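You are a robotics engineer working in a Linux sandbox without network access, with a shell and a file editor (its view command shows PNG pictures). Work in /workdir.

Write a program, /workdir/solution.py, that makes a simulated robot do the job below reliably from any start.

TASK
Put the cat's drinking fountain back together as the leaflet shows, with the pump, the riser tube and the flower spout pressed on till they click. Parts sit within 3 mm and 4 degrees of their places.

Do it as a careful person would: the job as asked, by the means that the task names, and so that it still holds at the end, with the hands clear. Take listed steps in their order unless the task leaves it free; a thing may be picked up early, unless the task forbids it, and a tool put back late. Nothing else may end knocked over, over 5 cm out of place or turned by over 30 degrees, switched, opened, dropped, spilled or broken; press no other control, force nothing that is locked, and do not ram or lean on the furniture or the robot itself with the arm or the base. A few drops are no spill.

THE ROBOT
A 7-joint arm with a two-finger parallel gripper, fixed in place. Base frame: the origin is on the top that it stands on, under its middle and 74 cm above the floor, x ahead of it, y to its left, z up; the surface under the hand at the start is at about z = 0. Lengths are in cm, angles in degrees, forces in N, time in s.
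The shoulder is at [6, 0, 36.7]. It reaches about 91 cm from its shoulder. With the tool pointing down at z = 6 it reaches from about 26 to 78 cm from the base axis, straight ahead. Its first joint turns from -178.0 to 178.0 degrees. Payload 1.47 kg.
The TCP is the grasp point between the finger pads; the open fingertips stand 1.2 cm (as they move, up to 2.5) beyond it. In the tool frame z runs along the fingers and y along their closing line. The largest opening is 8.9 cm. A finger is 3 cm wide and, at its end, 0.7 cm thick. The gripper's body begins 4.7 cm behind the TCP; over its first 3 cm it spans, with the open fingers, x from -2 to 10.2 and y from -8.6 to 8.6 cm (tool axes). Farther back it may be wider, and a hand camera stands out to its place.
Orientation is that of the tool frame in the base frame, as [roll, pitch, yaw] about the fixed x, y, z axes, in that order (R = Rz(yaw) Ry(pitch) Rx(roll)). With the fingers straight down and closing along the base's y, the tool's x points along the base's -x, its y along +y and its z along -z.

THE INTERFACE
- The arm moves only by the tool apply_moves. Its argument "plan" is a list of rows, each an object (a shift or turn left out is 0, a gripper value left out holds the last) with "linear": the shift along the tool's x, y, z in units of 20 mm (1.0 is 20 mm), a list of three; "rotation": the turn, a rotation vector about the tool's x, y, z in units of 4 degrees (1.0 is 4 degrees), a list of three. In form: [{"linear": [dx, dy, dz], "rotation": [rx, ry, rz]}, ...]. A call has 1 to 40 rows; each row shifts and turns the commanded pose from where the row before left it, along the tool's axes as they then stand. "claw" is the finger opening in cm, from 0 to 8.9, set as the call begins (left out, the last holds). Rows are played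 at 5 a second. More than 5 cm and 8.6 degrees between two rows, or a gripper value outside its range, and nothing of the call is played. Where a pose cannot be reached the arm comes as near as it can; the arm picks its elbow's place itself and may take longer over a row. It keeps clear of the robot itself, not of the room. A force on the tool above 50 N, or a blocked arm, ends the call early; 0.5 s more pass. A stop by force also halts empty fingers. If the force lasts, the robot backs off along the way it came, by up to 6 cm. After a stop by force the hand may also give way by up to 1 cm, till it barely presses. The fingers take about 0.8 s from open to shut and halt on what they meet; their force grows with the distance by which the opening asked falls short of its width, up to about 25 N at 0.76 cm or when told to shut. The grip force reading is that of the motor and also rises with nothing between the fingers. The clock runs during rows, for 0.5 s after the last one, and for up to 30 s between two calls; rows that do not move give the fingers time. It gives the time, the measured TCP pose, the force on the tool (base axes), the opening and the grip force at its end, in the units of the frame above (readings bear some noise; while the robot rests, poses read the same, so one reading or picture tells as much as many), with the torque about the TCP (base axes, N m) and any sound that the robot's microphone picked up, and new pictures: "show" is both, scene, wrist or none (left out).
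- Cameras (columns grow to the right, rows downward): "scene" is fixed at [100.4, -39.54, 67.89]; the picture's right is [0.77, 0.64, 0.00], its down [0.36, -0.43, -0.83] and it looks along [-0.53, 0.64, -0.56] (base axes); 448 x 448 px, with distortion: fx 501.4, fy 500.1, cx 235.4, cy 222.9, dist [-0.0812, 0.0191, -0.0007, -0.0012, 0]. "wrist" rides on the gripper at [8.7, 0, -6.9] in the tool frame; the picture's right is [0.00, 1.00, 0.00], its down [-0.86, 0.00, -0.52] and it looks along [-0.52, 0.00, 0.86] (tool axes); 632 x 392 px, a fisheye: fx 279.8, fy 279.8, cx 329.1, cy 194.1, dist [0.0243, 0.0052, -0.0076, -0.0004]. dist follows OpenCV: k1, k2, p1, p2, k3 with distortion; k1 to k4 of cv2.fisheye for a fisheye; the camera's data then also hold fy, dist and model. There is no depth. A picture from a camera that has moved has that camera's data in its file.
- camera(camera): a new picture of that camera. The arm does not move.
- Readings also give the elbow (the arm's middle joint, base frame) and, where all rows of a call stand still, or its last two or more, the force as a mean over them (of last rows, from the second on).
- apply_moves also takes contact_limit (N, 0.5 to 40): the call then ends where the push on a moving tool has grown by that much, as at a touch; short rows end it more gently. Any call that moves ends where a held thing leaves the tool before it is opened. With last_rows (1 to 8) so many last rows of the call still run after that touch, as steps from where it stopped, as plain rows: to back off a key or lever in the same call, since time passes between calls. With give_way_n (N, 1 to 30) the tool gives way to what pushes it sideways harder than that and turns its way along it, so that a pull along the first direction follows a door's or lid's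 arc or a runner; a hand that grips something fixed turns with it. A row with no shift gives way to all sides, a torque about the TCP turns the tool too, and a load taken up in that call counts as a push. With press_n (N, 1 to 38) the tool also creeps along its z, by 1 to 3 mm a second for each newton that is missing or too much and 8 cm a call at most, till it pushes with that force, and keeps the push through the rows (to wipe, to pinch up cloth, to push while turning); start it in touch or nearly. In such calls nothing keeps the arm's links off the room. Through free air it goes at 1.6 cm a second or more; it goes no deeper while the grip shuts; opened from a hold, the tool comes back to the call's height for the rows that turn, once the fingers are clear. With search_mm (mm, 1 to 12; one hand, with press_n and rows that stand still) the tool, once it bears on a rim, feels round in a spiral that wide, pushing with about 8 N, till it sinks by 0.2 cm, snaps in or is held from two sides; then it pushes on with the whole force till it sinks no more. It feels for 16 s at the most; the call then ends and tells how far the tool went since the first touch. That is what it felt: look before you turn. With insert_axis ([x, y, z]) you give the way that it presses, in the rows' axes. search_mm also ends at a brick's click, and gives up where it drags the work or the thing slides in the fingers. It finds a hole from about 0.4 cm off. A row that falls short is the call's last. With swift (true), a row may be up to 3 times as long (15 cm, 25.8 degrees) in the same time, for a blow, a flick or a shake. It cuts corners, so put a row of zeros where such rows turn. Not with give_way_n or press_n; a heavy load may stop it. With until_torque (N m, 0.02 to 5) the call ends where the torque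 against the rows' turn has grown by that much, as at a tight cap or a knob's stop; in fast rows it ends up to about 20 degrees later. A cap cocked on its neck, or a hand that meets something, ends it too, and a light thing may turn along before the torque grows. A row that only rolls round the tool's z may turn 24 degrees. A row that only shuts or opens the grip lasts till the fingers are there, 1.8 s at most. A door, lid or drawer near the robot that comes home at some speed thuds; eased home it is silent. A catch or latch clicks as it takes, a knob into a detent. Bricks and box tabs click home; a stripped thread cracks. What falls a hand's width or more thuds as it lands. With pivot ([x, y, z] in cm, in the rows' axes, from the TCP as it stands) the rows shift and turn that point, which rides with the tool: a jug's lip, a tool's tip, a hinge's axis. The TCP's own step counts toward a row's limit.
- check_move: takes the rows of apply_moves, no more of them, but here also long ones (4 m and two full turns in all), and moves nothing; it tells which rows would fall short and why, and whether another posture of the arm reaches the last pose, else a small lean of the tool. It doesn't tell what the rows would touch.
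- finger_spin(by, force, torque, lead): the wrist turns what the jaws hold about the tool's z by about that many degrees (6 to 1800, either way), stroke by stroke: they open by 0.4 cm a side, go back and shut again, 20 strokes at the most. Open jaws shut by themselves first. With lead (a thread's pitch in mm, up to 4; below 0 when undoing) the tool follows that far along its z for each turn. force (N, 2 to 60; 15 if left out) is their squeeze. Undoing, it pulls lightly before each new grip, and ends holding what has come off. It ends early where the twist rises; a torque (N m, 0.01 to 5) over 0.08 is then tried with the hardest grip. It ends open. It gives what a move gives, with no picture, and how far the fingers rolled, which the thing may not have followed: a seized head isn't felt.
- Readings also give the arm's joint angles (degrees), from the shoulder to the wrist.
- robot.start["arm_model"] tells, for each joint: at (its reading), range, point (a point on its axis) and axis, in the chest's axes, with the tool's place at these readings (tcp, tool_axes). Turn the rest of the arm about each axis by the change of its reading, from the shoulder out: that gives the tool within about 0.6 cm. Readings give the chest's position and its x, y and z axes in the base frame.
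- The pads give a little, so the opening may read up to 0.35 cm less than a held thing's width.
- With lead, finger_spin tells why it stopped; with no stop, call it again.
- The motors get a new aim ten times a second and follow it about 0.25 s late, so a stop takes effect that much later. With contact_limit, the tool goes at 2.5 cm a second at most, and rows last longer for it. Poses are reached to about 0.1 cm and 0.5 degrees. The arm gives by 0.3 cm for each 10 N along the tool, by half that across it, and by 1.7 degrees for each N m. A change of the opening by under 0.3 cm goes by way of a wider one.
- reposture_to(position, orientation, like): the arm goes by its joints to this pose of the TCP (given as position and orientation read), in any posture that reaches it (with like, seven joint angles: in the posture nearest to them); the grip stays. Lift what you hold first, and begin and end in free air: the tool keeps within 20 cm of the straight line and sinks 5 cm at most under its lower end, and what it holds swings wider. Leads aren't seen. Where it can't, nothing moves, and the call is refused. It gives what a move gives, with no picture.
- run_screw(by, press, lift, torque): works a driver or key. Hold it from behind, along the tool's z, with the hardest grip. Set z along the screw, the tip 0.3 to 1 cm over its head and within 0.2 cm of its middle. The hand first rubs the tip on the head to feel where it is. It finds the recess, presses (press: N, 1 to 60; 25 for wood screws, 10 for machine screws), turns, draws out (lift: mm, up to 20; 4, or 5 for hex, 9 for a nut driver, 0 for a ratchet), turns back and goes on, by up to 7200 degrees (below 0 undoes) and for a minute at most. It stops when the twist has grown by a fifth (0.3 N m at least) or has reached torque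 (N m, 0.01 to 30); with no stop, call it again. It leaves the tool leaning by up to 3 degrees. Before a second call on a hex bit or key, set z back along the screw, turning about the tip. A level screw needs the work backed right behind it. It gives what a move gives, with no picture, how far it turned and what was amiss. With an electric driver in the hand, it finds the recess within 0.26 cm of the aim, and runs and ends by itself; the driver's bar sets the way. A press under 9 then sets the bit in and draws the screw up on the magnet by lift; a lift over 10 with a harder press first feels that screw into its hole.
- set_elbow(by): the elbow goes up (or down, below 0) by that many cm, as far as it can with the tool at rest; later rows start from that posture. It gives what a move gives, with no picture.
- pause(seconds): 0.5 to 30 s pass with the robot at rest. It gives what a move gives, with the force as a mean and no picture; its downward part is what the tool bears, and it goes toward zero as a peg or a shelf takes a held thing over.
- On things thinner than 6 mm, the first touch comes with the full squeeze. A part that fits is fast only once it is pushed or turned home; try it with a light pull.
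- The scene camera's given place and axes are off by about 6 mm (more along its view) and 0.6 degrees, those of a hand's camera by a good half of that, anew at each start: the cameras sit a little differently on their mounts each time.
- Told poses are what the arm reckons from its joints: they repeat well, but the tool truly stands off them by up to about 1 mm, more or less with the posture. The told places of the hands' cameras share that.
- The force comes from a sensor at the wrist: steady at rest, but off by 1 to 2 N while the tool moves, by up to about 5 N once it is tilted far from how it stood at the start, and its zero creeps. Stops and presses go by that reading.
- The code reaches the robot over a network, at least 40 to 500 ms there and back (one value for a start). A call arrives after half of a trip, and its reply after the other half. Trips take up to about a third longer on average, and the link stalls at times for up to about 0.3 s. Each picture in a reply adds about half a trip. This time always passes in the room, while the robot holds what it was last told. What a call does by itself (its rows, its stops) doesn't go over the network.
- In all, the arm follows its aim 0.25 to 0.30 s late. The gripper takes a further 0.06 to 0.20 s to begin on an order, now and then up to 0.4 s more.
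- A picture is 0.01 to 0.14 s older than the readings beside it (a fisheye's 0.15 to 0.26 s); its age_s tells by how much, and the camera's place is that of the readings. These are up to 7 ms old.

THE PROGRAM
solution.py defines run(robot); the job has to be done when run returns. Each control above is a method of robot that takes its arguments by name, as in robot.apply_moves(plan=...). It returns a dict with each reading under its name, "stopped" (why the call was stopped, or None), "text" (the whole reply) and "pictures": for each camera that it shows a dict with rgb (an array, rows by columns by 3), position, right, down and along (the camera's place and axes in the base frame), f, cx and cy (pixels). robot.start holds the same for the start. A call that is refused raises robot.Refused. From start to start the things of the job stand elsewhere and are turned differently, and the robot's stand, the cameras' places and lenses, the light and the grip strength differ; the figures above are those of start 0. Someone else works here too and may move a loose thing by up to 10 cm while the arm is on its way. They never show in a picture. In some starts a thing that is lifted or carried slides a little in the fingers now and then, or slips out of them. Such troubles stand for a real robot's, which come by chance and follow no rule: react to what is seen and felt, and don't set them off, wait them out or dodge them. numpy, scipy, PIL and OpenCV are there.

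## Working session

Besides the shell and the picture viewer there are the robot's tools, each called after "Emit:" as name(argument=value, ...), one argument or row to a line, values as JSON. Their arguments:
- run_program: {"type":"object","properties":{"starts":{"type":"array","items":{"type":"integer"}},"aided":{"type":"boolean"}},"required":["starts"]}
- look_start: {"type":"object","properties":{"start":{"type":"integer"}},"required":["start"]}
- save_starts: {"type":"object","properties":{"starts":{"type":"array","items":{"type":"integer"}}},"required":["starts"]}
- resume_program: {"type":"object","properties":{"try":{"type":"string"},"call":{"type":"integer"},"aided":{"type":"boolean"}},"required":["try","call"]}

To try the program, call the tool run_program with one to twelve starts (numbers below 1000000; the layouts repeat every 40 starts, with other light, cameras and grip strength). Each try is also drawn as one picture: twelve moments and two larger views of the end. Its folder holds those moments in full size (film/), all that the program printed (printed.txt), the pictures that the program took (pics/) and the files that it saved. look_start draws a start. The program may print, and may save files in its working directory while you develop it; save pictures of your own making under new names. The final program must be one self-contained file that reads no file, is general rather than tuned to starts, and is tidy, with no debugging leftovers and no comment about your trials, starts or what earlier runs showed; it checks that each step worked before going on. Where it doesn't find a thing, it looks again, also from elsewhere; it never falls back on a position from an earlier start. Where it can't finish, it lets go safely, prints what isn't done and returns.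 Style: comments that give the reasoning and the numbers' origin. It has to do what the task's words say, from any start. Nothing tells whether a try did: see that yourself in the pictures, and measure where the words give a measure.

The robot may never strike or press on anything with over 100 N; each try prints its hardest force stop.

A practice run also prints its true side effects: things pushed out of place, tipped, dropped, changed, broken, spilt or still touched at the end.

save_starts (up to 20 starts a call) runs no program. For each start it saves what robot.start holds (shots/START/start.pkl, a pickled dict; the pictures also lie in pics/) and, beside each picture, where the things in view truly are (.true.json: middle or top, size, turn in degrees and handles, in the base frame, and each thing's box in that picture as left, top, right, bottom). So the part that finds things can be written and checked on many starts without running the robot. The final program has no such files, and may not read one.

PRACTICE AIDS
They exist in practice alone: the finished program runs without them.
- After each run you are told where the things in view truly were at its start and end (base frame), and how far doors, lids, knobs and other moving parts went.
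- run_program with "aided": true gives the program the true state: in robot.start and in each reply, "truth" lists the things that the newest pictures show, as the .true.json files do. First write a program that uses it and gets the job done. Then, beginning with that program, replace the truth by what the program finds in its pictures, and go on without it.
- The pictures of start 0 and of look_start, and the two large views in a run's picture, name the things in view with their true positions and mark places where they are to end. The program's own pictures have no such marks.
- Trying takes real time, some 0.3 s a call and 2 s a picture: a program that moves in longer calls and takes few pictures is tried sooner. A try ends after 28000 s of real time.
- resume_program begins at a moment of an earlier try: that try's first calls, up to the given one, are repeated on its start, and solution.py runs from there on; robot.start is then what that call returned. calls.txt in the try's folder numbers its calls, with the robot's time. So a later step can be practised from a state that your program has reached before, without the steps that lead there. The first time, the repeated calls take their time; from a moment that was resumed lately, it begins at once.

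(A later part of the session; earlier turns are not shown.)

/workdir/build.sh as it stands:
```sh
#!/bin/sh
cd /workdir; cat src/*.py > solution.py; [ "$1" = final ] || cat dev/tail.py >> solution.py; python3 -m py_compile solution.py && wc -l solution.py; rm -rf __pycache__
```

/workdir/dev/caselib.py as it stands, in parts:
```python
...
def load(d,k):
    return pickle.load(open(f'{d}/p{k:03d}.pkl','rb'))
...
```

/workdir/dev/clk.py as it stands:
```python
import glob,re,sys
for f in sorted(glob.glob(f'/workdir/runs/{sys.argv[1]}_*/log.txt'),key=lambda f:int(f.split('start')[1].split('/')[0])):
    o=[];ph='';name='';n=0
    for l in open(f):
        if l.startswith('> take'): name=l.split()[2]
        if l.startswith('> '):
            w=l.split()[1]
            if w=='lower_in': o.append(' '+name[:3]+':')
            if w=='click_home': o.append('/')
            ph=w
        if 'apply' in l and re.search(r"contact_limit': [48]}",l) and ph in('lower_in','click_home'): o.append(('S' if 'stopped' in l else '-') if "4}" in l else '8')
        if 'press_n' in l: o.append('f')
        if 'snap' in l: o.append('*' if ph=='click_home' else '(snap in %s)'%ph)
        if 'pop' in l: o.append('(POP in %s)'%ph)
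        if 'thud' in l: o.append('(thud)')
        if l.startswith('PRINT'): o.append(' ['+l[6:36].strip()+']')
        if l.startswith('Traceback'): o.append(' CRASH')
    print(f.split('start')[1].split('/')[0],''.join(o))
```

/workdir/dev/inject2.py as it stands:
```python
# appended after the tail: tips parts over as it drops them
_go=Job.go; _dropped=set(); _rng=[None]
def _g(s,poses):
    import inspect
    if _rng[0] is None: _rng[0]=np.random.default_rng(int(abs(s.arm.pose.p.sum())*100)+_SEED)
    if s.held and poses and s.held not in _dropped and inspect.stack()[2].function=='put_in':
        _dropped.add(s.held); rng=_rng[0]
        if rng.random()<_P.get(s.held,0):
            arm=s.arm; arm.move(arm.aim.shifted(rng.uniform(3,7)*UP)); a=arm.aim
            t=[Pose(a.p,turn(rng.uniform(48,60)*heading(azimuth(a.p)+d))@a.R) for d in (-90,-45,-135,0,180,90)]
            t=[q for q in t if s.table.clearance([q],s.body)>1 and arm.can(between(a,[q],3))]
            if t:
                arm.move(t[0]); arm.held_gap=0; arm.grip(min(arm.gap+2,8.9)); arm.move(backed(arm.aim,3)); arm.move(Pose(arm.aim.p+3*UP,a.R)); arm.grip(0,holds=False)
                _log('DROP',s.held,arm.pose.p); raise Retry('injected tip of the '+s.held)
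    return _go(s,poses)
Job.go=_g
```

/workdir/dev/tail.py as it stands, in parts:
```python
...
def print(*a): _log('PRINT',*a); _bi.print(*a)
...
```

```bash
cd /workdir; sed -n 290,560p src/6_job.py; cat dev/tail.py
```

```text
        best = max(found.support for found in fits)
        if best > 0.25:
            self.in_hand = self.arm.pose.inverse() @ next(found.pose for found in fits if found.support > best - 0.1)
        return view

    # ---- taking and setting down

    def choose_grasp(self, name):
        """The best grasp that the arm has a way to. Before it makes do with a poorer one, it takes up
        the posture that suits the best."""
        pose = self.things[name]

        def untried(grasp):
            tool = pose @ grasp.tool
            return all(np.linalg.norm(tool.p - old.p) > 1.5 or np.linalg.norm(turn_of(tool.R.T @ old.R)) > 25
                       for old in self.spoilt)

        def first_within_reach(grasps):
            return next((grasp for grasp in grasps if self.way_to(
                backed(pose @ grasp.tool, LOOK_FROM), then=[pose @ grasp.tool]) is not None), None)

        for kind in [square_grasps] + [rough_grasps] * (not PARTS[name].disc):
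            grasps = list(filter(untried, self.table.grasps(name, pose, kind)))[:25]
            if grasps:
                grasp = first_within_reach(grasp for grasp in grasps[:4] if grasp.detour < grasps[0].detour + 5)
                if grasp is None:
                    self.unwind(pose.p, spin_of(pose @ grasps[0].tool))
                    grasp = first_within_reach(grasps)
                if grasp is not None:
                    return grasp
        self.spoilt.clear()
        raise NoWay(f"the hand finds no way to the {name}")

    def take(self, name):
        """Takes a part and lifts it."""
        part, arm = PARTS[name], self.arm
        grasp = self.grasp = self.choose_grasp(name)
        grip = grasp.tool
        if name == "foam" and grasp.direct:
            # The fingers are wider than the foam and must overhang away from the pump. Either
            # side of the foam may face the pump: take the one that spares the wrist a long turn.
            if abs(spin_of(self.seat_of(name) @ grip)) > 90:
                flip = upright((0, 0), 180)
                self.things[name], grip = self.things[name] @ flip, flip @ grip
            grip = grip.shifted([0.65, 0, 0])
        arm.grip(grasp.width + OPEN_BY)
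        self.travel(backed(self.things[name] @ grip, LOOK_FROM))
        for back in (LOOK_FROM, part.height - part.tip + 1.5, 0):
            tool = backed(self.things[name] @ grip, back)
            # Round a fallen part, the fingers may end on what it lies on.
            if back < LOOK_FROM and not arm.creep(tool) and (grasp.stood or np.linalg.norm(arm.pose.p - tool.p) > 0.8):
                self.spoilt.append(self.things.pop(name) @ grip)
                raise Retry(f"the hand met something on its way to the {name}")
            if self.check_part(name, self.look()) > (1.5 if back else 0.4):
                raise Retry(f"the {name} was moved")
        arm.grip(0)
        pose = self.things.pop(name)
        if not grasp.width - grasp.slack < arm.gap < grasp.width + 0.4:
            self.spoilt.append(pose @ grip)
            raise Retry(f"the fingers shut to {arm.gap} cm, which is not the {name}'s width")
        # The fingers have pushed the part into their middle and turned it square to them.
        self.held, self.in_hand = name, grip.inverse()
        self.in_hand.p[::2] = arm.pose.inverse().of(pose.p)[::2]
        self.lift_clear()
        self.check_hold("wood")

    def release(self, by):
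        self.arm.grip(min(self.arm.gap + by, 8.9))
        self.held = None

    def choose_spot(self):
        """A pose on the table for the held part from which it is better to take, and the way there."""
        name, hold = self.held, self.in_hand.inverse()
        rest, hand = self.grasp.rest, hand_points(self.arm.gap + OPEN_BY)
        righted = rest.tilt < (self.arm.aim @ self.in_hand).tilt - 30   # that is gain enough, wherever it then lies
        spots = [spot for spot in self.table.free_spots(name, self.arm.aim.p)
                 if all(apart(spot, old) > 5 for old in self.spots_used[-3:])]
        for spot in spots[:60]:
            for yaw in [tool_yaw(self.arm.aim)] + [azimuth(spot) + spin for spin in (0, -45, 45, -90, 90)]:
                pose = upright(spot, yaw - tool_yaw(rest @ hold)) @ rest
                tool = pose @ hold
                if not in_reach(tool) or self.table.clearance([backed(tool, back) for back in (0, 3, 6)], hand) < 1:
                    continue
                if righted or any(grasp.direct or grasp.rest.tilt < pose.tilt - 30
                                  for grasp in self.table.grasps(name, pose)[:1]):
                    way = self.way_to(tool.shifted(2.5 * UP), then=[tool])
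                    if way is not None:
                        return pose, way
        return None, None

    def set_down(self, pose):
        """Lowers the held part till it bears on something, and lets go."""
        arm = self.arm
        arm.press((pose @ self.in_hand.inverse()).shifted(-UP), 3)
        self.release(OPEN_BY)
        arm.move(backed(arm.aim, 6), 1.5)

    def set_aside(self):
        name, arm = self.held, self.arm
        pose, way = self.choose_spot()
        if pose is None:
            # Held like this it gets nowhere, so it goes back down to be taken in another way.
            pose = arm.aim @ self.in_hand
            pose = pose.shifted(-pose.of(part_points(name))[:, 2].min() * UP)
            self.spoilt.append(pose @ self.in_hand.inverse())
        else:
            self.go(way)
            self.check_hold("wood")
        self.set_down(pose)
        self.spots_used.append(pose.p)
        if self.grasp.stood and stands(pose) and not self.grasp.direct:
            self.things[name] = pose
        else:   # it may have tipped over, or did not go in because it is not as it seemed
            self.examine(name, pose.of(PARTS[name].middle))

    # ---- putting in

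    def lower_in(self, seat):
        """Lowers the held part onto its seat. Where it meets a rim, it is lifted a little and
        tried beside, so that nothing is dragged or forced."""
        name, arm = self.held, self.arm
        part = PARTS[name]
        # A click draws a part to its exact place. Against the stiff arm that can lever the pump off,
        # so such a part is let go just short of its seat, and clicked afterwards.
        end = 0.25 if part.clicks else -0.6
        height, middle, offsets = part.entry + 0.3, np.zeros(3), iter(SEARCH)
        while (offset := next(offsets, None)) is not None:
            home = (seat @ self.in_hand.inverse()).shifted(middle + offset)
            arm.move(home.shifted(height * UP), 0.3)
            if arm.press(home.shifted(end * UP)):
                return
            if name == "foam" and 0.2 < arm.pose.p[2] - home.p[2] < 0.9:
                arm.feel_in()
            if arm.pose.p[2] - home.p[2] < 0.2:
                return
            self.check_hold("grey")
            short = (arm.pose @ self.in_hand).p[2] - seat.p[2]
            if short < 0.25:
                return
            if short < height - 0.7:
                # It has passed one rim and met the next, so the search begins anew from here.
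                middle, offsets = middle + offset, iter(SEARCH[1:])
            height = max(short, 0.3) + 0.3
            arm.move(Pose(at_height(arm.aim.p, home.p[2] + height), arm.aim.R), 0.3)
        raise Retry(f"the {name} does not go home")

    def put_in(self):
        name, arm = self.held, self.arm
        part = PARTS[name]
        yaws = [0] if name == "foam" else np.arange(0, 360, PERIODS[name][0])
        yaw = min(yaws, key=lambda yaw: abs(spin_of(self.seat_of(name, yaw) @ self.in_hand.inverse())))

        def over(height):
            return (self.seat_of(name, yaw) @ self.in_hand.inverse()).shifted(height * UP)

        clear = over(max(part.entry, 7.2 - part.seat[2]) + 2.5)
        # A disc would hide the basin, so the hand first looks from beside it.
        aside = 9 * clear.R[:, 1] * np.sign((arm.aim.p - clear.p) @ clear.R[:, 1])
        self.travel(clear.shifted(aside * part.disc))
        self.check_basin(self.check_hold("grey"))
        if part.disc:
            arm.move(clear)
        if not arm.creep(over(part.entry + 1.2)):
            raise Retry(f"the {name} met something above its place")
        self.check_hold("grey")
        self.lower_in(self.seat_of(name, yaw))
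        self.release(0.9)
        arm.move(backed(arm.aim, max(17 - arm.aim.p[2], 5)), 1.5)
        view = self.look()
        found = fit([view], name, self.seat_of(name, yaw), (0.1, 0.1, 0.3, 2, 2, 3), behind="grey")
        # Grey on grey and partly hidden, a part in the basin may show only a third of its edges.
        if found.support < 0.2 or not self.is_seated(name, found.pose):
            raise Retry(f"the {name} is not seen in its place")
        self.done.append(name)
        self.spots_used.clear()
        self.place_basin(self.things["basin"])
        if name != "flower":
            self.check_basin(view)

    @property
    def loose(self):
        """Whether a part is in whose click has not been heard, or has been heard to pop since."""
        return self.arm.clicks < sum(PARTS[name].clicks for name in self.done)

    def click_home(self):
        """Pushes with the fingertips on the parts that click, the last one first: only a push on the
        part itself closes its joint."""
        arm, basin = self.arm, self.things["basin"].p
        over = Pose(at_height(basin, 18), tool_axes(azimuth(basin) + np.clip(spin_of(arm.aim), -120, 120)))
        for force, (name, gap, top, cover) in product((4, 8), PUSHES):
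            if self.loose and name in self.done and cover not in self.done:
                self.travel(over)
                arm.grip(gap, holds=False)
                touch = Pose(at_height(basin, top + fingertip(gap)), over.R)
                if arm.creep(touch.shifted(0.6 * UP)):
                    arm.press(touch.shifted(-0.7 * UP), force)
                arm.move(over, 1.5)
        if self.loose:
            name = self.done[-1]
            if not PARTS[name].disc:
                raise Stuck("a joint does not click")
            self.take(name)   # the loose one lies below the discs
            self.done.pop()

    # ---- the whole

    def step(self):
        """Does the next thing that the state of the job calls for."""
        name = next((name for name in PARTS if name not in self.done), None)
        if self.held:
            self.set_aside()
        elif not self.basin_known:
            self.find_basin()
        elif self.loose:
            self.click_home()
        elif name not in self.things:
            self.find_part(name)
        else:
            self.take(name)
            if self.grasp.direct:
                self.put_in()

    def work(self):
        steps, setback = Counter(), None
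        while len(self.done) < len(PARTS) or self.loose:
            steps[len(self.done)] += 1
            if steps[len(self.done)] > 20:
                raise Stuck("the same step failed again and again")
            try:
                if setback:
                    self.back_off()
                if isinstance(setback, NoWay) and self.basin_known:
                    with suppress(NoWay):
                        self.unwind(self.things["basin"].p)
                self.step()
                setback = None
            except Retry as trouble:
                print(trouble)
                setback = trouble
        self.arm.move(backed(self.arm.aim, 8), 1.5)

    def let_go(self):
        """Leaves nothing in the hand, and the hand clear."""
        for _ in range(3):
            with suppress(Retry, self.arm.robot.Refused):
                self.back_off()
                if self.held:
                    self.set_aside()
                return


def run(robot):
    job = Job(robot)
    try:
        job.work()
    except (Stuck, robot.Refused) as trouble:
        job.let_go()
        left = [name for name in PARTS if name not in job.done]
        print(f"Stopped: {trouble}. Not in place: {', '.join(left) or 'none'}." + " A joint is open." * job.loose)


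# ======== DEV TAIL
import pickle as _pk, traceback as _tb, builtins as _bi, time as _time
_NM={'basin':'basin','pump':'pump','block':'foam','tube':'tube','carrier':'carrier','filter':'filter','lid':'lid','spout':'flower','leaflet':'leaflet','fern':'fern'}
_L=open('log.txt','w',buffering=1); _S={'truth':{},'pic':0,'call':0,'job':None}
np.set_printoptions(precision=2,suppress=True,linewidth=250)
def _log(*a): _bi.print(*a,file=_L)
def print(*a): _log('PRINT',*a); _bi.print(*a)
class _Robot:
    def __init__(s,r): s.r=r; s.start=r.start; s.Refused=r.Refused
    def __getattr__(s,n):
        f=getattr(s.r,n)
        def g(**k):
            r=f(**k); _S['call']+=1
            if n=='camera':
                _S['pic']+=1; j=_S['job']
                if 'truth' in r: _S['truth']={_NM.get(t['name'].split()[-1],t['name']):t for t in r['truth']}
                _pk.dump(dict(r,room=j.table.room.astype(np.float16) if j.arm.gap>8.5 else None,plant=j.table.plant,gap=j.arm.gap,mount=j.mount,wood=j.wood,tool=(j.arm.pose.p,j.arm.pose.R),things={a:(b.p,b.R) for a,b in j.things.items()},held=j.held,in_hand=j.held and (j.in_hand.p,j.in_hand.R)),open('p%03d.pkl'%_S['pic'],'wb'))
                _log('  #%d pic %d'%(_S['call'],_S['pic']),k['camera'])
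            elif n=='check_move':
                if 'short' in r['text']: _log('  #%d check'%_S['call'],r['text'][:130].replace('\n',' | '))
            else:
                ex=[x[:110] for x in r['text'].split('\n') if x.split(':')[0] not in('t','position','orientation','contact_force','torque','finger_gap','grasp_force','joint angles','elbow','chest position','chest axes',"joints allow a turn about the tool's z of",'mean force','truth')]
                _log('  #%d'%_S['call'],n[:5],len(k.get('plan',[])),{a:b for a,b in k.items() if a not in('plan','like','position','orientation')} or '','t',r['t'],r['position'],'F',r['contact_force'],'T',r['torque'],'gap',r['finger_gap'],'J',[round(r['joint angles'][i]) for i in (2,6)],*ex)
            return r
        return g
_fit=fit; _depth=[0]
def _cmp(name,pose):
    name=name.split()[0]; t=_S['truth'].get(name)
    if not t: return ''
    c=pose.of([0,0,SHAPES[name].height/2])
    return 'err %s yaw %.1f tilt %.1f/%s'%(c-t['centre'],wrap(pose.yaw-t['yaw'],PERIODS[name][0]),pose.tilt,t['tilt'])
def fit(views,name,guess,*a,**k):
    f=_fit(views,name,guess,*a,**k)
    if not _depth[0]: _log('    fit',name.replace(' with ','+'),len(views),'sup %.2f'%f.support,'at',f.pose.p,'moved',f.pose.p-guess.p,turn_of(f.pose.R@guess.R.T),_cmp(name,f.pose))
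    return f
_lf=locate_fallen
def locate_fallen(*a,**k):
    _depth[0]+=1
    try: return _lf(*a,**k)
    finally: _depth[0]-=1
_locate=locate
def locate(views,name,point,*a,**k):
    _depth[0]+=1; f=_locate(views,name,point,*a,**k); _depth[0]-=1
    if not _depth[0]: _log('    locate',name,'sup %.2f'%f.support,'at',f.pose.p,'from',point,_cmp(name,f.pose))
    return f
def _wrap(n):
    f=getattr(Job,n)
    def g(s,*a,**k):
        _log('>',n,*[x for x in a if isinstance(x,str)]); r=f(s,*a,**k)
        if n=='find_basin': _log('    plant',s.table.plant,_S['truth'].get('fern',{}).get('centre'),'missing',[p for p in PARTS if p not in s.things],'mount',s.mount)
        if n=='choose_grasp': t=s.things[a[0]]@r.tool; _log('    grasp spin %.0f lean %.0f roll %.2f r %.1f rest %.0f'%(spin_of(t),180-t.tilt,t.R[2,1],apart(t.p,SHOULDER),r.rest.tilt),r.width,round(r.slack,1),r.direct)
        if n=='examine': _log('    examined',r,_cmp(a[0],s.things[a[0]]) if r else '')
        if n=='best_fits': _log('    traces',len(a[1]),*['| %.2f %s'%(f.support,_cmp(a[0],f.pose)) for f in r])
        return r
    setattr(Job,n,g)
for _n in list(vars(Job)):
    if callable(getattr(Job,_n)) and _n[0]!='_' and _n not in('look','travel','creep','seat_of','check_part','places','overviews','spot_parts','place_basin','check_hold','check_basin','go','way_to','backdrop','is_seated','step','work','look_from','lift_clear','look_round','traces'): _wrap(_n)
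_ch=Job.check_hold
def _c(s,*a,**k):
    b=s.in_hand; n=s.held; _depth[0]+=1; sup=[]
    global _fit
    f0=_fit
    def f1(*a,**k): r=f0(*a,**k); sup.append(round(r.support,2)); return r
    _fit=f1
    try: return _ch(s,*a,**k)
    finally:
        _fit=f0; _depth[0]-=1
        if s.held: _log('    hold',n,sup,'moved',s.in_hand.p-b.p,turn_of(s.in_hand.R@b.R.T),_cmp(n,s.arm.pose@s.in_hand))
Job.check_hold=_c
_init=Job.__init__
def _i(s,r): _init(s,r); _S['job']=s
Job.__init__=_i
_run=run
def run(robot):
    t0=_time.time()
    try: _run(_Robot(robot))
    except Exception: _log(_tb.format_exc()); _bi.print(_tb.format_exc()[-400:])
    _log('END calls',_S['call'],'pics',_S['pic'],'real',round(_time.time()-t0))
```

```bash
cd /workdir; python3 dev/clk.py 039; echo; ./ev2 039 36 3000; echo; ./ev2 039 39 2500; cat dev/mk2.sh; cat lg ev2
```

```text
3  pum:-/S* foa:S tub:-/S* car:-S [injected tip of the filter] fil:-S lid:S [injected tip of the flower](POP in choose_grasp) [the hand met something on its]/S8/S8/S8/SS* car:-S [the part slipped out of the fi] fil:-S lid:S flo:-/S*
35  pum:-/S* foa:S tub:-/S* [the part slipped out of the fi] car:-S [injected tip of the filter] fil:-S lid:S [the flower was moved](thud) [injected tip of the flower] [the fingers shut to 1.88 cm, w] flo:-/S*
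36  pum:-/S* foa:S tub:-/S* car:-S [injected tip of the filter] fil:-S lid:S [injected tip of the flower](POP in choose_spot)/S8/S8/S8/S8 [Stopped: a joint does not clic]
39  [the pump was moved] [the part slipped out of the fi] pum:S-/S* foa:S tub:-/S* [the part slipped out of the fi] car:-S fil:-S [injected tip of the lid] lid:S [injected tip of the flower] [Stopped: the flower was not fo]

U g(s-47 l0 r37 ->0) g(s135 l0 r31 ->IN) g(s122 l0 r43 ->IN) g(s-7 l0 r30 ->IN) g(s-38 l0 r34 ->IN) g(s-6 l0 r70 ->IN) 
DROP filter F ex(0.1/0) g(s-5 l10 r75 ->0) ex(0.0/0) g(s-5 l0 r52 ->IN) g(s-0 l0 r67 ->IN) g(s-54 l0 r50 ->IN) 
DROP flower F ex(179.8/180) g(s30 l40 r52 ->180) ex(9.0/180) g(s-45 l2 r46 ->0) ex(180.0/180) g(s-31 l30 r40 ->86) ex(158.0/158) g(s4 l0 r47 ->0) ex(0.0/0) g(s4 l0 r47 ->0) ex(0.0/0) g(s4 l0 r47 ->0) ex(0.0/0) [Stopped: a joint does not click. Not in plac]

U g(s53 l0 r48 ->IN) [the pump was moved] g(s-35 l10 r44 ->0) [the part slipped out of the fingers] F ex(0.0/0) g(s-35 l20 r45 ->0) g(s47 l0 r46 ->IN) g(s-45 l0 r40 ->IN) g(s46 l0 r48 ->IN) g(s138 l20 r67 ->0) [the part slipped out of the fingers] F ex(0.0/0) g(s-132 l20 r67 ->0) g(s4 l0 r52 ->IN) g(s24 l10 r21 ->0) g(s7 l0 r34 ->IN) g(s-5 l0 r33 ->IN) 
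DROP lid F ex(0.0/0) g(s7 l0 r36 ->IN) g(s36 l0 r58 ->IN) 
DROP flower F ex(no) U U U U ex(no) U U [Stopped: the flower was not found. Not in pl]
#!/bin/sh
cd /workdir; ./build.sh; echo "_SEED=$1; _P=$2" >> solution.py; cat dev/inject2.py >> solution.py
#!/bin/bash
# lg RUN START from-regex [lines] [occurrence]
f=$(ls -d /workdir/runs/$1_start$2)/log.txt
n=$(grep -n -E "$3" $f | sed -n "${5:-1}p" | cut -d: -f1)
tail -n +${n:-1} $f | sed 's/stopped in row \([0-9]*\): the force on the tool changed.*/STOP\1/; s/contact_limit/cl/; s/ J \[[^]]*\]//; s/  */ /g; s/\[ /[/g; s/ \]/]/g' | awk '/ pic [0-9]+ wrist/{p=" p"$3; next} {print $0 p; p=""}' | head -${4:-30} | cut -c1-220
#!/bin/bash
# ev2 RUN START : compact chain of recovery events
python3 - "$@" <<'PY'
import sys,re
o=[]
for l in open(f'/workdir/runs/{sys.argv[1]}_start{sys.argv[2]}/log.txt'):
    w=l.split()
    if l.startswith('DROP'): o.append('\nDROP '+w[1])
    elif l.startswith('PRINT') and 'injected' not in l: o.append('[%s]'%l[6:50].strip())
    elif 'examined' in l: o.append('ex('+(w[-1] if w[1]=='True' else 'no')+')')
    elif 'grasp spin' in l: o.append('g(s%s l%s r%s ->%s%s)'%(w[2],w[4],w[8][:2],'IN' if w[-1]=='True' else w[10],' rough' if w[-2]!='0.4' else ''))
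    elif l.startswith('> unwind'): o.append('U')
    elif l.startswith('> find_part'): o.append('F')
print(' '.join(o)[:int(sys.argv[3]) if len(sys.argv)>3 else 1800])
PY
```

```bash
cd /workdir; cat dev/inject2.py; grep -n -i "pop" runs/039_start36/log.txt runs/039_start3/log.txt | cut -c1-250; ./lg 039 36 "DROP flower" 75
```

```text
# appended after the tail: tips parts over as it drops them
_go=Job.go; _dropped=set(); _rng=[None]
def _g(s,poses):
    import inspect
    if _rng[0] is None: _rng[0]=np.random.default_rng(int(abs(s.arm.pose.p.sum())*100)+_SEED)
    if s.held and poses and s.held not in _dropped and inspect.stack()[2].function=='put_in':
        _dropped.add(s.held); rng=_rng[0]
        if rng.random()<_P.get(s.held,0):
            arm=s.arm; arm.move(arm.aim.shifted(rng.uniform(3,7)*UP)); a=arm.aim
            t=[Pose(a.p,turn(rng.uniform(48,60)*heading(azimuth(a.p)+d))@a.R) for d in (-90,-45,-135,0,180,90)]
            t=[q for q in t if s.table.clearance([q],s.body)>1 and arm.can(between(a,[q],3))]
            if t:
                arm.move(t[0]); arm.held_gap=0; arm.grip(min(arm.gap+2,8.9)); arm.move(backed(arm.aim,3)); arm.move(Pose(arm.aim.p+3*UP,a.R)); arm.grip(0,holds=False)
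                _log('DROP',s.held,arm.pose.p); raise Retry('injected tip of the '+s.held)
    return _go(s,poses)
Job.go=_g
runs/039_start36/log.txt:578:  #428 set_e 0 {'by': 30} t 664.0 [22.17, 39.45, 7.94] F [-0.5, -0.3, -1.6] T [0.18, 0.02, -0.08] gap 4.45 J [41, 3] out of reach, approached as far as the arm can: row 1 the forearm leant on something, up to 56 N heard: 
runs/039_start3/log.txt:441:  #329 apply 13 {'contact_limit': 4.010853406845865} t 609.3 [69.3, 8.26, 5.87] F [0.5, -0.4, 0.1] T [0.04, 0.04, 0.03] gap 6.48 J [-21, 6] the forearm leant on something, up to 41 N heard: pop hardest press of base, trunk
DROP flower [33.46 40.1 15.22]
PRINT injected tip of the flower
> back_off
 #313 apply 1 {'claw': 2.0} t 507.4 [33.46, 40.1, 15.22] F [-0.6, -0.5, -0.1] T [0.07, -0.07, 0.01] gap 2.0
 #314 apply 6 t 509.3 [33.45, 40.14, 21.28] F [-0.5, -0.4, -0.2] T [0.05, -0.08, 0.01] gap 2.0
> find_part flower
 #315 apply 1 {'claw': 8.9} t 510.8 [33.45, 40.14, 21.26] F [-0.5, -0.4, -0.2] T [0.05, -0.08, 0.01] gap 8.84
 #317 apply 19 t 515.5 [33.49, 40.1, 37.03] F [-0.2, -0.3, 0.0] T [0.04, -0.02, 0.0] gap 8.84
 #320 apply 16 t 520.0 [33.49, 40.11, 36.98] F [-0.4, -0.3, 0.1] T [0.05, -0.06, 0.0] gap 8.84 p82
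 #323 apply 16 t 524.4 [33.49, 40.1, 37.0] F [-0.3, -0.4, -0.1] T [0.05, -0.04, 0.0] gap 8.84 p83
 #326 apply 15 t 528.6 [33.44, 40.19, 36.99] F [-0.2, -0.4, 0.0] T [0.04, -0.03, 0.0] gap 8.84 p84
> spot flower p85
 locate flower sup 0.63 at [31.06 46.6 0.] from [31.06 46.53 0.] err [0.16 0. -0.05] yaw 1.2 tilt 0.0/180
> examine flower
 #328 apply 1 {'claw': 8.9} t 530.3 [33.44, 40.18, 36.99] F [-0.1, -0.5, 0.0] T [0.06, -0.02, 0.0] gap 8.84
 #330 apply 23 t 535.9 [32.06, 43.09, 12.32] F [-0.4, -0.3, -0.8] T [0.09, -0.04, -0.03] gap 8.84
 #333 apply 28 t 542.7 [31.76, 44.31, 12.7] F [-0.6, -0.4, 0.3] T [0.05, -0.08, 0.0] gap 8.84 p86
 #334 set_e 0 {'by': 30} t 544.2 [31.8, 44.34, 12.75] F [0.2, -0.4, -0.2] T [0.04, 0.03, 0.01] gap 8.84 out of reach, approached as far as the arm can: row 1
> best_fits flower p87
 traces 2 | 0.72 err [0.07 0.01 0.12] yaw -0.1 tilt 179.8/180 | 0.72 err [0.07 0. 0.12] yaw -0.1 tilt 179.8/180
 examined True err [0.07 0.01 0.12] yaw -0.1 tilt 179.8/180
> take flower
> choose_grasp flower
 grasp spin 30 lean 40 roll -0.00 r 52.1 rest 180 4.5 0.4 False
 #337 apply 1 {'claw': 6.5} t 549.9 [31.77, 44.35, 12.68] F [-0.1, -0.2, 0.1] T [0.02, -0.01, 0.0] gap 6.45
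 #339 apply 25 t 555.9 [31.01, 39.97, 9.83] F [-0.6, 0.0, -0.5] T [0.01, -0.08, -0.05] gap 6.45
 #340 set_e 0 {'by': 30} t 557.2 [31.06, 40.0, 9.92] F [-0.6, -0.3, -0.5] T [0.05, -0.09, -0.05] gap 6.45 out of reach, approached as far as the arm can: row 1
 fit flower 1 sup 0.67 at [31.05 46.72 2.87] moved [0.07 0.11 0.] [0. 0. -2.47] err [0.14 0.12 0.12] yaw -2.6 tilt 179.8/180 p88
 #342 apply 13 {'cl': 4.015336028177747} t 560.9 [30.98, 43.38, 5.83] F [-0.7, -0.2, -0.6] T [0.05, -0.09, -0.05] gap 6.45
 fit flower 1 sup 0.42 at [31.03 46.66 2.87] moved [0.05 0.06 0.] [0. -0. -2.27] err [0.12 0.06 0.12] yaw -2.4 tilt 179.8/180 p89
 #344 apply 10 {'cl': 4.005325118155791} t 563.9 [30.9, 45.72, 3.06] F [-0.5, -0.3, -0.6] T [0.06, -0.07, -0.03] gap 6.45
 fit flower 1 sup 0.54 at [31.05 46.74 2.87] moved [0.07 0.13 0.] [0. -0. -0.08] err [0.14 0.14 0.12] yaw -0.2 tilt 179.8/180 p90
 #346 apply 1 {'claw': 0.0} t 566.0 [30.91, 45.73, 3.07] F [-0.6, -0.5, 1.9] T [0.08, -0.05, -0.02] gap 4.45
 #347 apply 5 t 567.7 [30.93, 45.72, 5.85] F [-0.7, 0.0, -0.8] T [0.03, -0.09, -0.06] gap 4.45
 hold flower [0.24, 0.35, 0.34, 0.21] moved [-0.21 0. 0.25] [-0. -0. -0.] err [0.11 -0. -0.12] yaw -0.0 tilt 179.7/179 p91
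> set_aside
> choose_spot
 #350 apply 6 t 571.2 [28.3, 39.39, 5.76] F [-0.6, -0.1, -0.7] T [0.05, -0.08, -0.05] gap 4.45
 hold flower [0.37, 0.42, 0.19, 0.19] moved [-0.02 0. 0.02] [0. 0. 0.] err [0.18 -0.03 -0.24] yaw 1.1 tilt 179.7/179 p92
> set_down
 #352 apply 26 {'cl': 3} t 576.6 [28.28, 39.4, 3.07] F [-0.3, -0.3, -0.2] T [0.05, -0.06, -0.03] gap 4.45 STOP22
> release
 #353 apply 1 {'claw': 6.45} t 577.9 [28.27, 39.41, 3.06] F [-0.4, -0.2, -0.5] T [0.03, -0.06, -0.03] gap 6.45
 #354 apply 6 t 579.8 [28.35, 35.57, 7.6] F [-0.7, 0.0, -0.6] T [0.02, -0.1, -0.06] gap 6.45
> examine flower
 #355 apply 1 {'claw': 8.9} t 581.1 [28.35, 35.58, 7.59] F [-0.7, 0.0, -0.7] T [0.03, -0.09, -0.05] gap 8.89
 #357 apply 13 t 584.6 [31.43, 38.53, 12.35] F [-0.7, 0.0, -0.5] T [0.0, -0.06, -0.01] gap 8.89
 #360 apply 22 t 590.3 [30.44, 40.92, 12.72] F [-0.3, -0.5, 0.0] T [0.06, -0.04, 0.0] gap 8.89 p93
 #361 set_e 0 {'by': 30} t 591.3 [30.45, 40.93, 12.72] F [-0.3, -0.6, 0.0] T [0.07, -0.04, 0.0] gap 8.89 out of reach, approached as far as the arm can: row 1
 #363 check would fall short: row 2, 3, 4, 5, 6, 7 (row 2: joint 7 at its end (1 is at the shoulder); short by 0.2 cm and 6.0 degrees; another p94
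 #364 check would fall short: row 7, 8, 9, 10, 11 (row 7: joint 7 at its end (1 is at the shoulder); short by 2.1 cm and 6.0 degrees; another 
 #365 check would fall short: row 3, 4, 5, 6, 7, 8 (row 3: joint 6, 7 at its end (1 is at the shoulder); short by 0.3 cm and 6.0 degrees; anot
 #366 check would fall short: row 1, 2, 3, 4, 5, 6, 7, 8, 9, 10, 11, 12, 13 (row 1: joint 7 at its end (1 is at the shoulder); short by 0.1 cm
 #367 check would fall short: row 4, 5, 6, 7, 8, 9, 10, 11, 12, 13, 14 (row 4: joint 6, 7 at its end (1 is at the shoulder); short by 1.6 cm a
 #368 check would fall short: row 3, 4, 5, 6, 7, 8, 9, 10, 11, 12, 13, 14 (row 3: joint 6, 7 at its end (1 is at the shoulder); short by 0.2 c
> best_fits flower
 traces 2 | 0.67 err [0.15 0.16 0.34] yaw 0.4 tilt 9.0/180 | 0.65 err [0.19 0.16 0.3] yaw -1.0 tilt 13.8/180
 examined True err [0.15 0.16 0.34] yaw 0.4 tilt 9.0/180
> take flower
> choose_grasp flower
 grasp spin -45 lean 2 roll -0.03 r 46.1 rest 0 4.5 0.4 False
 #370 apply 1 {'claw': 6.5} t 598.2 [30.45, 40.93, 12.72] F [-0.5, -0.6, 0.2] T [0.07, -0.06, 0.01] gap 6.47
 #372 apply 4 t 600.0 [28.51, 40.33, 12.21] F [-0.2, -0.3, -0.1] T [0.03, -0.03, 0.01] gap 6.47
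 #373 set_e 0 {'by': 30} t 601.0 [28.51, 40.32, 12.21] F [-0.3, -0.5, 0.0] T [0.06, -0.04, 0.0] gap 6.47 out of reach, approached as far as the arm can: row 1
 fit flower 1 sup 0.47 at [28.47 40.51 0.41] moved [0.03 -0.05 0.] [-0. 0. -12.59] err [0.17 0.16 0.34] yaw -12.1 tilt 9.0/180 p95
 #375 apply 13 {'cl': 4.008259095432297} t 604.7 [28.33, 40.38, 6.92] F [-0.3, -0.6, 0.1] T [0.08, -0.04, 0.0] gap 6.47
 fit flower 1 sup 0.35 at [28.49 40.62 0.41] moved [0.05 0.07 0.] [0. -0. 8.09] err [0.21 0.2 0.34] yaw 8.5 tilt 9.0/180 p96
 #377 apply 10 {'cl': 4.001179960828073} t 607.7 [28.24, 40.49, 3.23] F [-0.3, -0.4, 0.0] T [0.06, -0.03, 0.01] gap 6.47
 fit flower 1 sup 0.34 at [28.47 40.56 0.41] moved [0.03 0.01 0.] [0. -0. 6.74] err [0.19 0.15 0.34] yaw 7.2 tilt 9.0/180 p97
 #379 apply 1 {'claw': 0.0} t 609.8 [28.23, 40.5, 3.25] F [-0.2, -0.5, 0.1] T [0.07, -0.02, 0.0] gap 4.47
 #380 apply 5 t 611.5 [28.28, 40.44, 6.0] F [-0.3, -0.7, -0.1] T [0.08, -0.05, 0.0] gap 4.47
 hold flower [0.31, 0.32, 0.49, 0.62] moved [0.02 0.03 1.] [-0. 0. -0.] err [0.18 0.08 -0.61] yaw 0.4 tilt 9.0/180 p98
> set_aside
> choose_spot
 #383 apply 6 t 614.8 [24.64, 35.71, 6.41] F [-0.3, -0.3, -0.1] T [0.04, -0.04, 0.0] gap 4.47
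```

```bash
cd /workdir; sed -n 560,590p runs/039_start36/log.txt | cut -c1-420; echo; sed -n 425,450p runs/039_start3/log.txt | cut -c1-420; grep -h "basin" runs/039_start36/log.txt | grep fit | head -3 | cut -c1-150; grep -h "basin" runs/039_start3/log.txt | grep fit | head -3 | cut -c1-150; grep -l "leant" runs/*/log.txt
```

```text
  #414 apply 1 {'claw': 6.5} t 640.9 [25.41, 37.62, 12.64] F [-0.4, -0.6, -0.1] T [0.07, -0.04, 0.01] gap 6.45 J [-12, 171]
  #416 apply 10  t 644.0 [28.49, 38.1, 10.83] F [-0.2, -0.4, 0.0] T [0.05, -0.03, -0.01] gap 6.45 J [-51, 175]
  #417 set_e 0 {'by': 30} t 645.0 [28.5, 38.1, 10.83] F [-0.1, -0.3, -0.1] T [0.04, 0.0, -0.01] gap 6.45 J [-51, 175] out of reach, approached as far as the arm can: row 1
  #418 pic 102 wrist
    fit flower 1 sup 0.71 at [23.9  35.46  2.7 ] moved [-0.24 -0.1   0.  ] [-0.    0.   -4.14] err [-0.1  -0.04 -0.05] yaw -2.7 tilt 180.0/180
  #419 apply 13 {'contact_limit': 4.03075528518528} t 648.6 [26.28, 37.03, 6.21] F [-0.4, -0.3, -0.1] T [0.04, -0.05, 0.0] gap 6.45 J [-49, 173]
  #420 pic 103 wrist
    fit flower 1 sup 0.72 at [23.89 35.38  2.7 ] moved [-0.25 -0.18  0.  ] [0.  0.  0.6] err [-0.11 -0.12 -0.05] yaw 2.0 tilt 180.0/180
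  #421 apply 10 {'contact_limit': 4.01322197461302} t 651.6 [24.76, 35.94, 3.07] F [-0.2, -0.3, 0.0] T [0.03, -0.03, -0.01] gap 6.45 J [-47, 171]
  #422 pic 104 wrist
    fit flower 1 sup 0.47 at [23.73 35.25  2.7 ] moved [-0.41 -0.31  0.  ] [ 0.    0.   -0.95] err [-0.27 -0.25 -0.05] yaw 0.5 tilt 180.0/180
  #423 apply 1 {'claw': 0.0} t 653.7 [24.77, 35.95, 3.07] F [-0.1, -0.5, 0.2] T [0.05, -0.01, -0.02] gap 4.45 J [-47, 171]
  #424 apply 6  t 655.6 [24.77, 35.93, 6.07] F [-0.1, -0.4, 0.3] T [0.07, -0.04, -0.01] gap 4.45 J [-48, 170]
  #425 pic 105 wrist
    hold flower [0.59, 0.14, 0.09, 0.09] moved [-0.03  0.   -0.05] [-0.  0. -0.] err [0.13 0.04 0.  ] yaw 1.3 tilt 179.7/180
> set_aside
> choose_spot
  #427 apply 22  t 661.5 [21.54, 38.81, 5.41] F [-0.6, 0.3, -1.2] T [0.09, -0.01, -0.04] gap 4.45 J [52, 59]
  #428 set_e 0 {'by': 30} t 664.0 [22.17, 39.45, 7.94] F [-0.5, -0.3, -1.6] T [0.18, 0.02, -0.08] gap 4.45 J [41, 3] out of reach, approached as far as the arm can: row 1 the forearm leant on something, up to 56 N heard: pop hardest press of base, trunk or arm so far: 53 N stops so far: 1 stopped: the arm was blocked (forearm on something outside); the commanded pose is now the measured one
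  #429 pic 106 wrist
    hold flower [0.44, 0.29, 0.27, 0.0] moved [-0.01 -0.    0.01] [ 0. -0. -0.] err [0.06 0.02 0.02] yaw 17.1 tilt 85.4/85
> set_down
  #430 apply 40 {'contact_limit': 3} t 668.1 [22.15, 39.4, 6.54] F [-0.6, 0.1, -1.3] T [0.12, 0.01, -0.06] gap 4.45 J [40, 1] the forearm leant on something, up to 59 N hardest press of base, trunk or arm so far: 58 N stops so far: 2 stopped in row 16: the arm was blocked (forearm on something outside); the commanded pose is now the measured 
> release
  #431 apply 1 {'claw': 6.45} t 669.4 [22.16, 39.41, 6.55] F [-0.6, 0.1, -1.3] T [0.12, 0.02, -0.05] gap 6.45 J [40, 1] the forearm leant on something, up to 15 N hardest press of base, trunk or arm so far: 58 N stops so far: 2
  #432 apply 6  t 671.3 [24.35, 34.46, 8.97] F [-0.6, -0.2, -1.3] T [0.14, 0.01, -0.07] gap 6.45 J [35, 5] the forearm leant on something, up to 14 N hardest press of base, trunk or arm so far: 58 N stops so far: 2
> examine flower
  #433 apply 1 {'claw': 8.9} t 672.6 [24.38, 34.46, 9.06] F [-0.4, 0.1, -1.0] T [0.08, 0.0, -0.03] gap 8.89 J [35, 5] hardest press of base, trunk or arm so far: 58 N stops so far: 2
  #435 apply 5  t 674.5 [24.45, 32.52, 9.97] F [-0.6, -0.3, -1.2] T [0.13, 0.0, -0.07] gap 8.89 J [34, 10] hardest press of base, trunk or arm so far: 58 N stops so far: 2
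  #436 pic 107 wrist
  #437 check would fall short: row 22, 23, 24, 25, 26, 27, 28 (row 22: the arm would meet the robot's body; short by 0.3 cm and 5.0 degrees; an

  #316 apply 1 {'claw': 8.9} t 580.9 [58.55, 3.54, 37.03] F [0.3, 0.2, -0.1] T [-0.04, 0.05, 0.0] gap 8.88 J [-13, 133]
  #318 apply 38  t 590.0 [66.23, 11.88, 9.29] F [0.4, 0.1, 0.2] T [0.02, 0.04, -0.03] gap 8.88 J [-14, 147]
  #319 pic 82 wrist
  #321 apply 10  t 596.0 [64.27, 5.65, 9.27] F [0.2, -0.1, -0.2] T [0.01, -0.04, 0.03] gap 8.88 J [-58, 67]
  #322 set_e 0 {'by': 30} t 598.0 [64.27, 5.62, 9.32] F [0.2, -0.3, 0.0] T [0.02, -0.01, 0.06] gap 8.88 J [-18, 17] out of reach, approached as far as the arm can: row 1
  #323 pic 83 wrist
> best_fits flower
    traces 2 | 0.98 err [ 0.04  0.04 -0.02] yaw 0.1 tilt 45.6/45
    examined True err [ 0.04  0.04 -0.02] yaw 0.1 tilt 45.6/45
> take flower
> choose_grasp flower
    grasp spin -29 lean 56 roll -0.02 r 66.1 rest 0 4.5 0.4 False
  #325 apply 1 {'claw': 6.5} t 602.2 [64.29, 5.64, 9.24] F [0.4, -0.5, -0.2] T [0.04, -0.02, 0.08] gap 6.48 J [-18, 17]
  #327 apply 7  t 605.0 [64.9, 9.43, 7.95] F [0.5, -0.2, 0.1] T [0.02, 0.04, 0.01] gap 6.48 J [-20, 6]
  #328 pic 84 wrist
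    fit flower 1 sup 0.98 at [73.78  5.97  0.64] moved [-0.06  0.08  0.  ] [ 0.    0.   -0.03] err [-0.02  0.12 -0.02] yaw 0.1 tilt 45.6/45
  #329 apply 13 {'contact_limit': 4.010853406845865} t 609.3 [69.3, 8.26, 5.87] F [0.5, -0.4, 0.1] T [0.04, 0.04, 0.03] gap 6.48 J [-21, 6] the forearm leant on something, up to 41 N heard: pop hardest press of base, trunk or arm so far: 41 N
PRINT the hand met something on its way to the flower
> back_off
  #330 apply 6  t 611.4 [64.32, 9.8, 8.43] F [0.5, 0.1, 0.0] T [0.0, 0.03, -0.02] gap 6.48 J [-20, 6] the forearm leant on something, up to 40 N hardest press of base, trunk or arm so far: 41 N
> click_home
  #332 apply 18  t 616.4 [41.64, 12.36, 18.0] F [0.4, -0.3, -0.2] T [0.04, 0.07, 0.01] gap 6.48 J [29, -131] hardest press of base, trunk or arm so far: 41 N
  #333 apply 1 {'claw': 0.0} t 618.4 [41.65, 12.36, 17.98] F [0.3, -0.3, 0.1] T [0.04, 0.06, 0.0] gap 0.0 J [29, -131] hardest press of base, trunk or arm so far: 41 N
  #334 apply 11 {'contact_limit': 4.012341332573965} t 621.5 [41.68, 12.31, 13.63] F [0.5, -0.1, -0.1] T [0.01, 0.09, 0.01] gap 0.0 J [27, -127] hardest press of base, trunk or arm so far: 41 N
  #335 apply 11 {'contact_limit': 4} t 623.8 [41.69, 12.34, 13.02] F [0.3, -0.3, 0.7] T [0.02, 0.08, 0.0] gap 0.0 J [27, -127] hardest press of base, trunk or arm so far: 41 N stopped in row 7: the force on the tool changed by as much as was asked; the commanded pose now lies on the ro
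  #336 apply 6  t 626.0 [41.67, 12.2, 17.97] F [0.3, -0.5, -0.3] T [0.06, 0.05, 0.01] gap 0.0 J [32, -131] hardest press of base, trunk or arm so far: 41 N
    fit basin 4 sup 0.97 at [44.03 27.65  0.  ] moved [-0.04 -0.01  0.  ] [0. 0. 0.] err [0.13 0.05 0.  ] yaw 5.0 tilt 0.0/0
    fit basin 8 sup 0.92 at [44.   27.65  0.  ] moved [-0.03 -0.    0.  ] [0. 0. 0.] err [0.1  0.05 0.  ] yaw 5.0 tilt 0.0/0
    fit basin 8 sup 0.94 at [44.   27.65  0.  ] moved [0.02 0.   0.  ] [ 0.    0.   -0.01] err [ 0.1   0.05 -0.  ] yaw -0.5 tilt 0.0/0
    fit basin 4 sup 0.99 at [41.66 12.22  0.  ] moved [ 0.03 -0.05  0.  ] [0. 0. 0.] err [-0.04  0.02  0.  ] yaw -53.0 tilt 0.0/0
    fit basin 8 sup 1.00 at [41.68 12.24  0.  ] moved [0.02 0.03 0.  ] [0. 0. 0.] err [-0.02  0.04  0.  ] yaw -53.0 tilt 0.0/0
    fit basin 8 sup 0.99 at [41.69 12.25  0.  ] moved [-0.01 -0.01  0.  ] [0.   0.   0.52] err [-0.01  0.05 -0.  ] yaw 1.1 tilt 0.0/0
runs/038_start35/log.txt
runs/039_start3/log.txt
runs/039_start36/log.txt
```

```bash
cd /workdir; grep -h "leant" runs/*/log.txt | sed 's/.*\(the [a-z ]* leant.*\)/\1/' | cut -c1-200; grep -c "" runs/039_start36/log.txt; ls runs/039_start36 | grep -v pkl; ls runs/039_start36/film
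```

```text
the forearm leant on something, up to 13 N
the forearm leant on something, up to 13 N
the forearm leant on something, up to 10 N
the forearm leant on something, up to 9 N
the forearm leant on something, up to 41 N heard: pop hardest press of base, trunk or arm so far: 41 N
the forearm leant on something, up to 40 N hardest press of base, trunk or arm so far: 41 N
the forearm leant on something, up to 56 N heard: pop hardest press of base, trunk or arm so far: 53 N stops so far: 1 stopped: the arm was blocked (forearm on something outside); the commanded pose i
the forearm leant on something, up to 59 N hardest press of base, trunk or arm so far: 58 N stops so far: 2 stopped in row 16: the arm was blocked (forearm on something outside); the commanded pose is
the forearm leant on something, up to 15 N hardest press of base, trunk or arm so far: 58 N stops so far: 2
the forearm leant on something, up to 14 N hardest press of base, trunk or arm so far: 58 N stops so far: 2
791
calls.txt
film
film.png
log.txt
pics
printed.txt
solution.py
00_0s.png
01_40s.png
02_79s.png
03_110s.png
04_160s.png
05_225s.png
06_318s.png
07_442s.png
08_610s.png
09_718s.png
10_839s.png
11_939s.png
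```

```bash
cd /workdir; python3 - <<'E'
import pickle,numpy as np
np.set_printoptions(precision=2,suppress=True)
s=pickle.load(open('shots/0/start.pkl','rb'))
print(s['arm_model'])
for f in ('runs/039_start36/p106.pkl','runs/039_start3/p084.pkl'):
    d=pickle.load(open(f,'rb'))
    print({k:v for k,v in d.items() if k in('position','orientation','joint angles','elbow')}, d['things']['basin'][0], d['tool'])
E
grep -n "^428\|^ *428\|#428" runs/039_start36/calls.txt | head -3 | cut -c1-400; grep -n "leant" runs/038_start35/log.txt | cut -c1-200
```

```text
{'at': [71.12, -24.12, -40.48, 131.76, -16.66, 67.89, -140.38], 'range': [[-175.0, 175.0], [-116.0, 118.0], [-175.0, 175.0], [-3.0, 181.0], [-175.0, 175.0], [-95.0, 178.0], [-175.0, 175.0]], 'point': [[6.0, 0.0, 0.0], [6.0, 0.0, 0.0], [2.13, -11.33, 26.74], [6.53, -8.99, 28.38], [34.54, 11.32, 22.38], [34.54, 11.32, 22.38], [40.4, 16.17, 12.68]], 'axis': [[0.0, 0.0, 1.0], [-0.9462, 0.3235, 0.0], [-0.1322, -0.3867, 0.9127], [-0.528, 0.8067, 0.2653], [0.7138, 0.5909, -0.376], [-0.6378, 0.7702, -0.0003], [0.0005, 0.0, -1.0]], 'slides': [False, False, False, False, False, False, False], 'tcp': [40.41, 16.17, -2.3], 'tool_axes': [[-1.0, -0.0001, -0.0005], [-0.0001, 1.0, 0.0], [0.0005, 0.0, -1.0]]}
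{} [44.12 27.66  0.  ] (array([22.17, 39.45,  7.94]), array([[-0.21,  0.9 , -0.37],
       [ 0.37,  0.43,  0.82],
       [ 0.9 ,  0.04, -0.43]]))
{} [41.68 12.25  0.  ] (array([64.9 ,  9.43,  7.95]), array([[ 0.52, -0.38,  0.77],
       [-0.23, -0.92, -0.31],
       [ 0.82, -0.02, -0.57]]))
428:428 664.0 s set_elbow
746:  #745 apply 13 {'contact_limit': 4.01342044332493} t 830.1 [42.42, -21.38, 4.65] F [1.9, -0.4, 0.8] T [0.14, 0.2, -0.08] gap 6.48 J [-37, 63] the forearm leant on something, up to 13 N
749:  #747 apply 10 {'contact_limit': 4.028796909703488} t 832.8 [44.82, -23.3, 2.72] F [1.9, -0.1, 0.4] T [0.09, 0.17, -0.11] gap 6.48 J [-38, 62] the forearm leant on something, up to 13 N
752:  #749 apply 1 {'claw': 0.0} t 834.6 [44.85, -23.33, 2.74] F [1.9, 0.1, 0.7] T [0.1, 0.19, -0.13] gap 4.44 J [-38, 62] the forearm leant on something, up to 10 N
753:  #750 apply 6  t 836.4 [44.83, -23.21, 5.72] F [1.7, -0.2, 0.6] T [0.11, 0.17, -0.09] gap 4.44 J [-42, 63] the forearm leant on something, up to 9 N
```

View /workdir/runs/039_start36/film/09_718s.png

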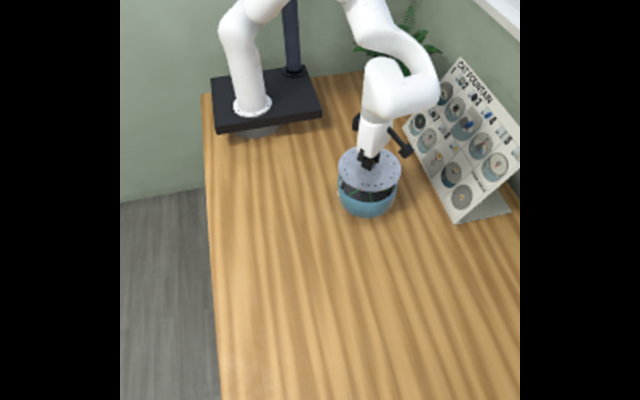

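```bash
cd /workdir; ./lg 039 39 "DROP flower" 60 | grep -v "^ #" ; python3 - <<'E'
import pickle,glob
for f in sorted(glob.glob('runs/039_start39/p*.pkl'))[-30::6]:
    d=pickle.load(open(f,'rb'))
    print(f,[ (t['name'],t['centre'],t['tilt'],t['yaw']) for t in d.get('truth',[]) if 'spout' in t['name'] or 'leaf' in t['name']])
E
```

```text
DROP flower [44.8 -40.1 15.53]
PRINT injected tip of the flower
> back_off
> find_part flower
> spot flower p108
 locate flower sup 0.35 at [48.68 -49.56 0.] from [48.79 -49.69 0.] err [0.58 0.04 -0.85] yaw 22.2 tilt 0.0/90
> best_fits flower
 traces 4 | 0.63 err [-0.17 -0.01 0.4] yaw -0.5 tilt 86.3/90
> examine flower
> best_fits flower p112
 traces 4 | 0.41 err [-0.01 -0.03 -0.02] yaw -2.3 tilt 83.3/90 | 0.41 err [0.01 0.01 0.03] yaw -0.4 tilt 84.3/90
 examined False 
> unwind
> spot flower p116
 locate flower sup 0.37 at [48.45 -49.82 0.] from [48.9 -49.63 0.] err [0.35 -0.22 -0.85] yaw -18.0 tilt 0.0/90
> best_fits flower
 traces 4
> unwind
> spot flower p120
 locate flower sup 0.30 at [48.5 -49.69 0.] from [48.6 -50. 0.] err [0.4 -0.09 -0.85] yaw -18.1 tilt 0.0/90
> best_fits flower
 traces 4
> unwind
> spot flower p124
> best_fits flower
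 traces 4
> unwind
runs/039_start39/p111.pkl [('flower spout', [48.1, -49.6, 2.2], 90, 103.0), ('leaflet', [39.5, -60.9, 13.3], 0, 180.0)]
runs/039_start39/p117.pkl [('flower spout', [48.1, -49.6, 2.2], 90, 103.0)]
runs/039_start39/p123.pkl [('flower spout', [48.1, -49.6, 2.2], 90, 103.0)]
runs/039_start39/p129.pkl [('flower spout', [48.1, -49.6, 2.2], 90, 103.0), ('leaflet', [39.5, -60.9, 13.3], 0, 180.0)]
runs/039_start39/p135.pkl [('flower spout', [48.1, -49.6, 2.2], 90, 103.0)]
```

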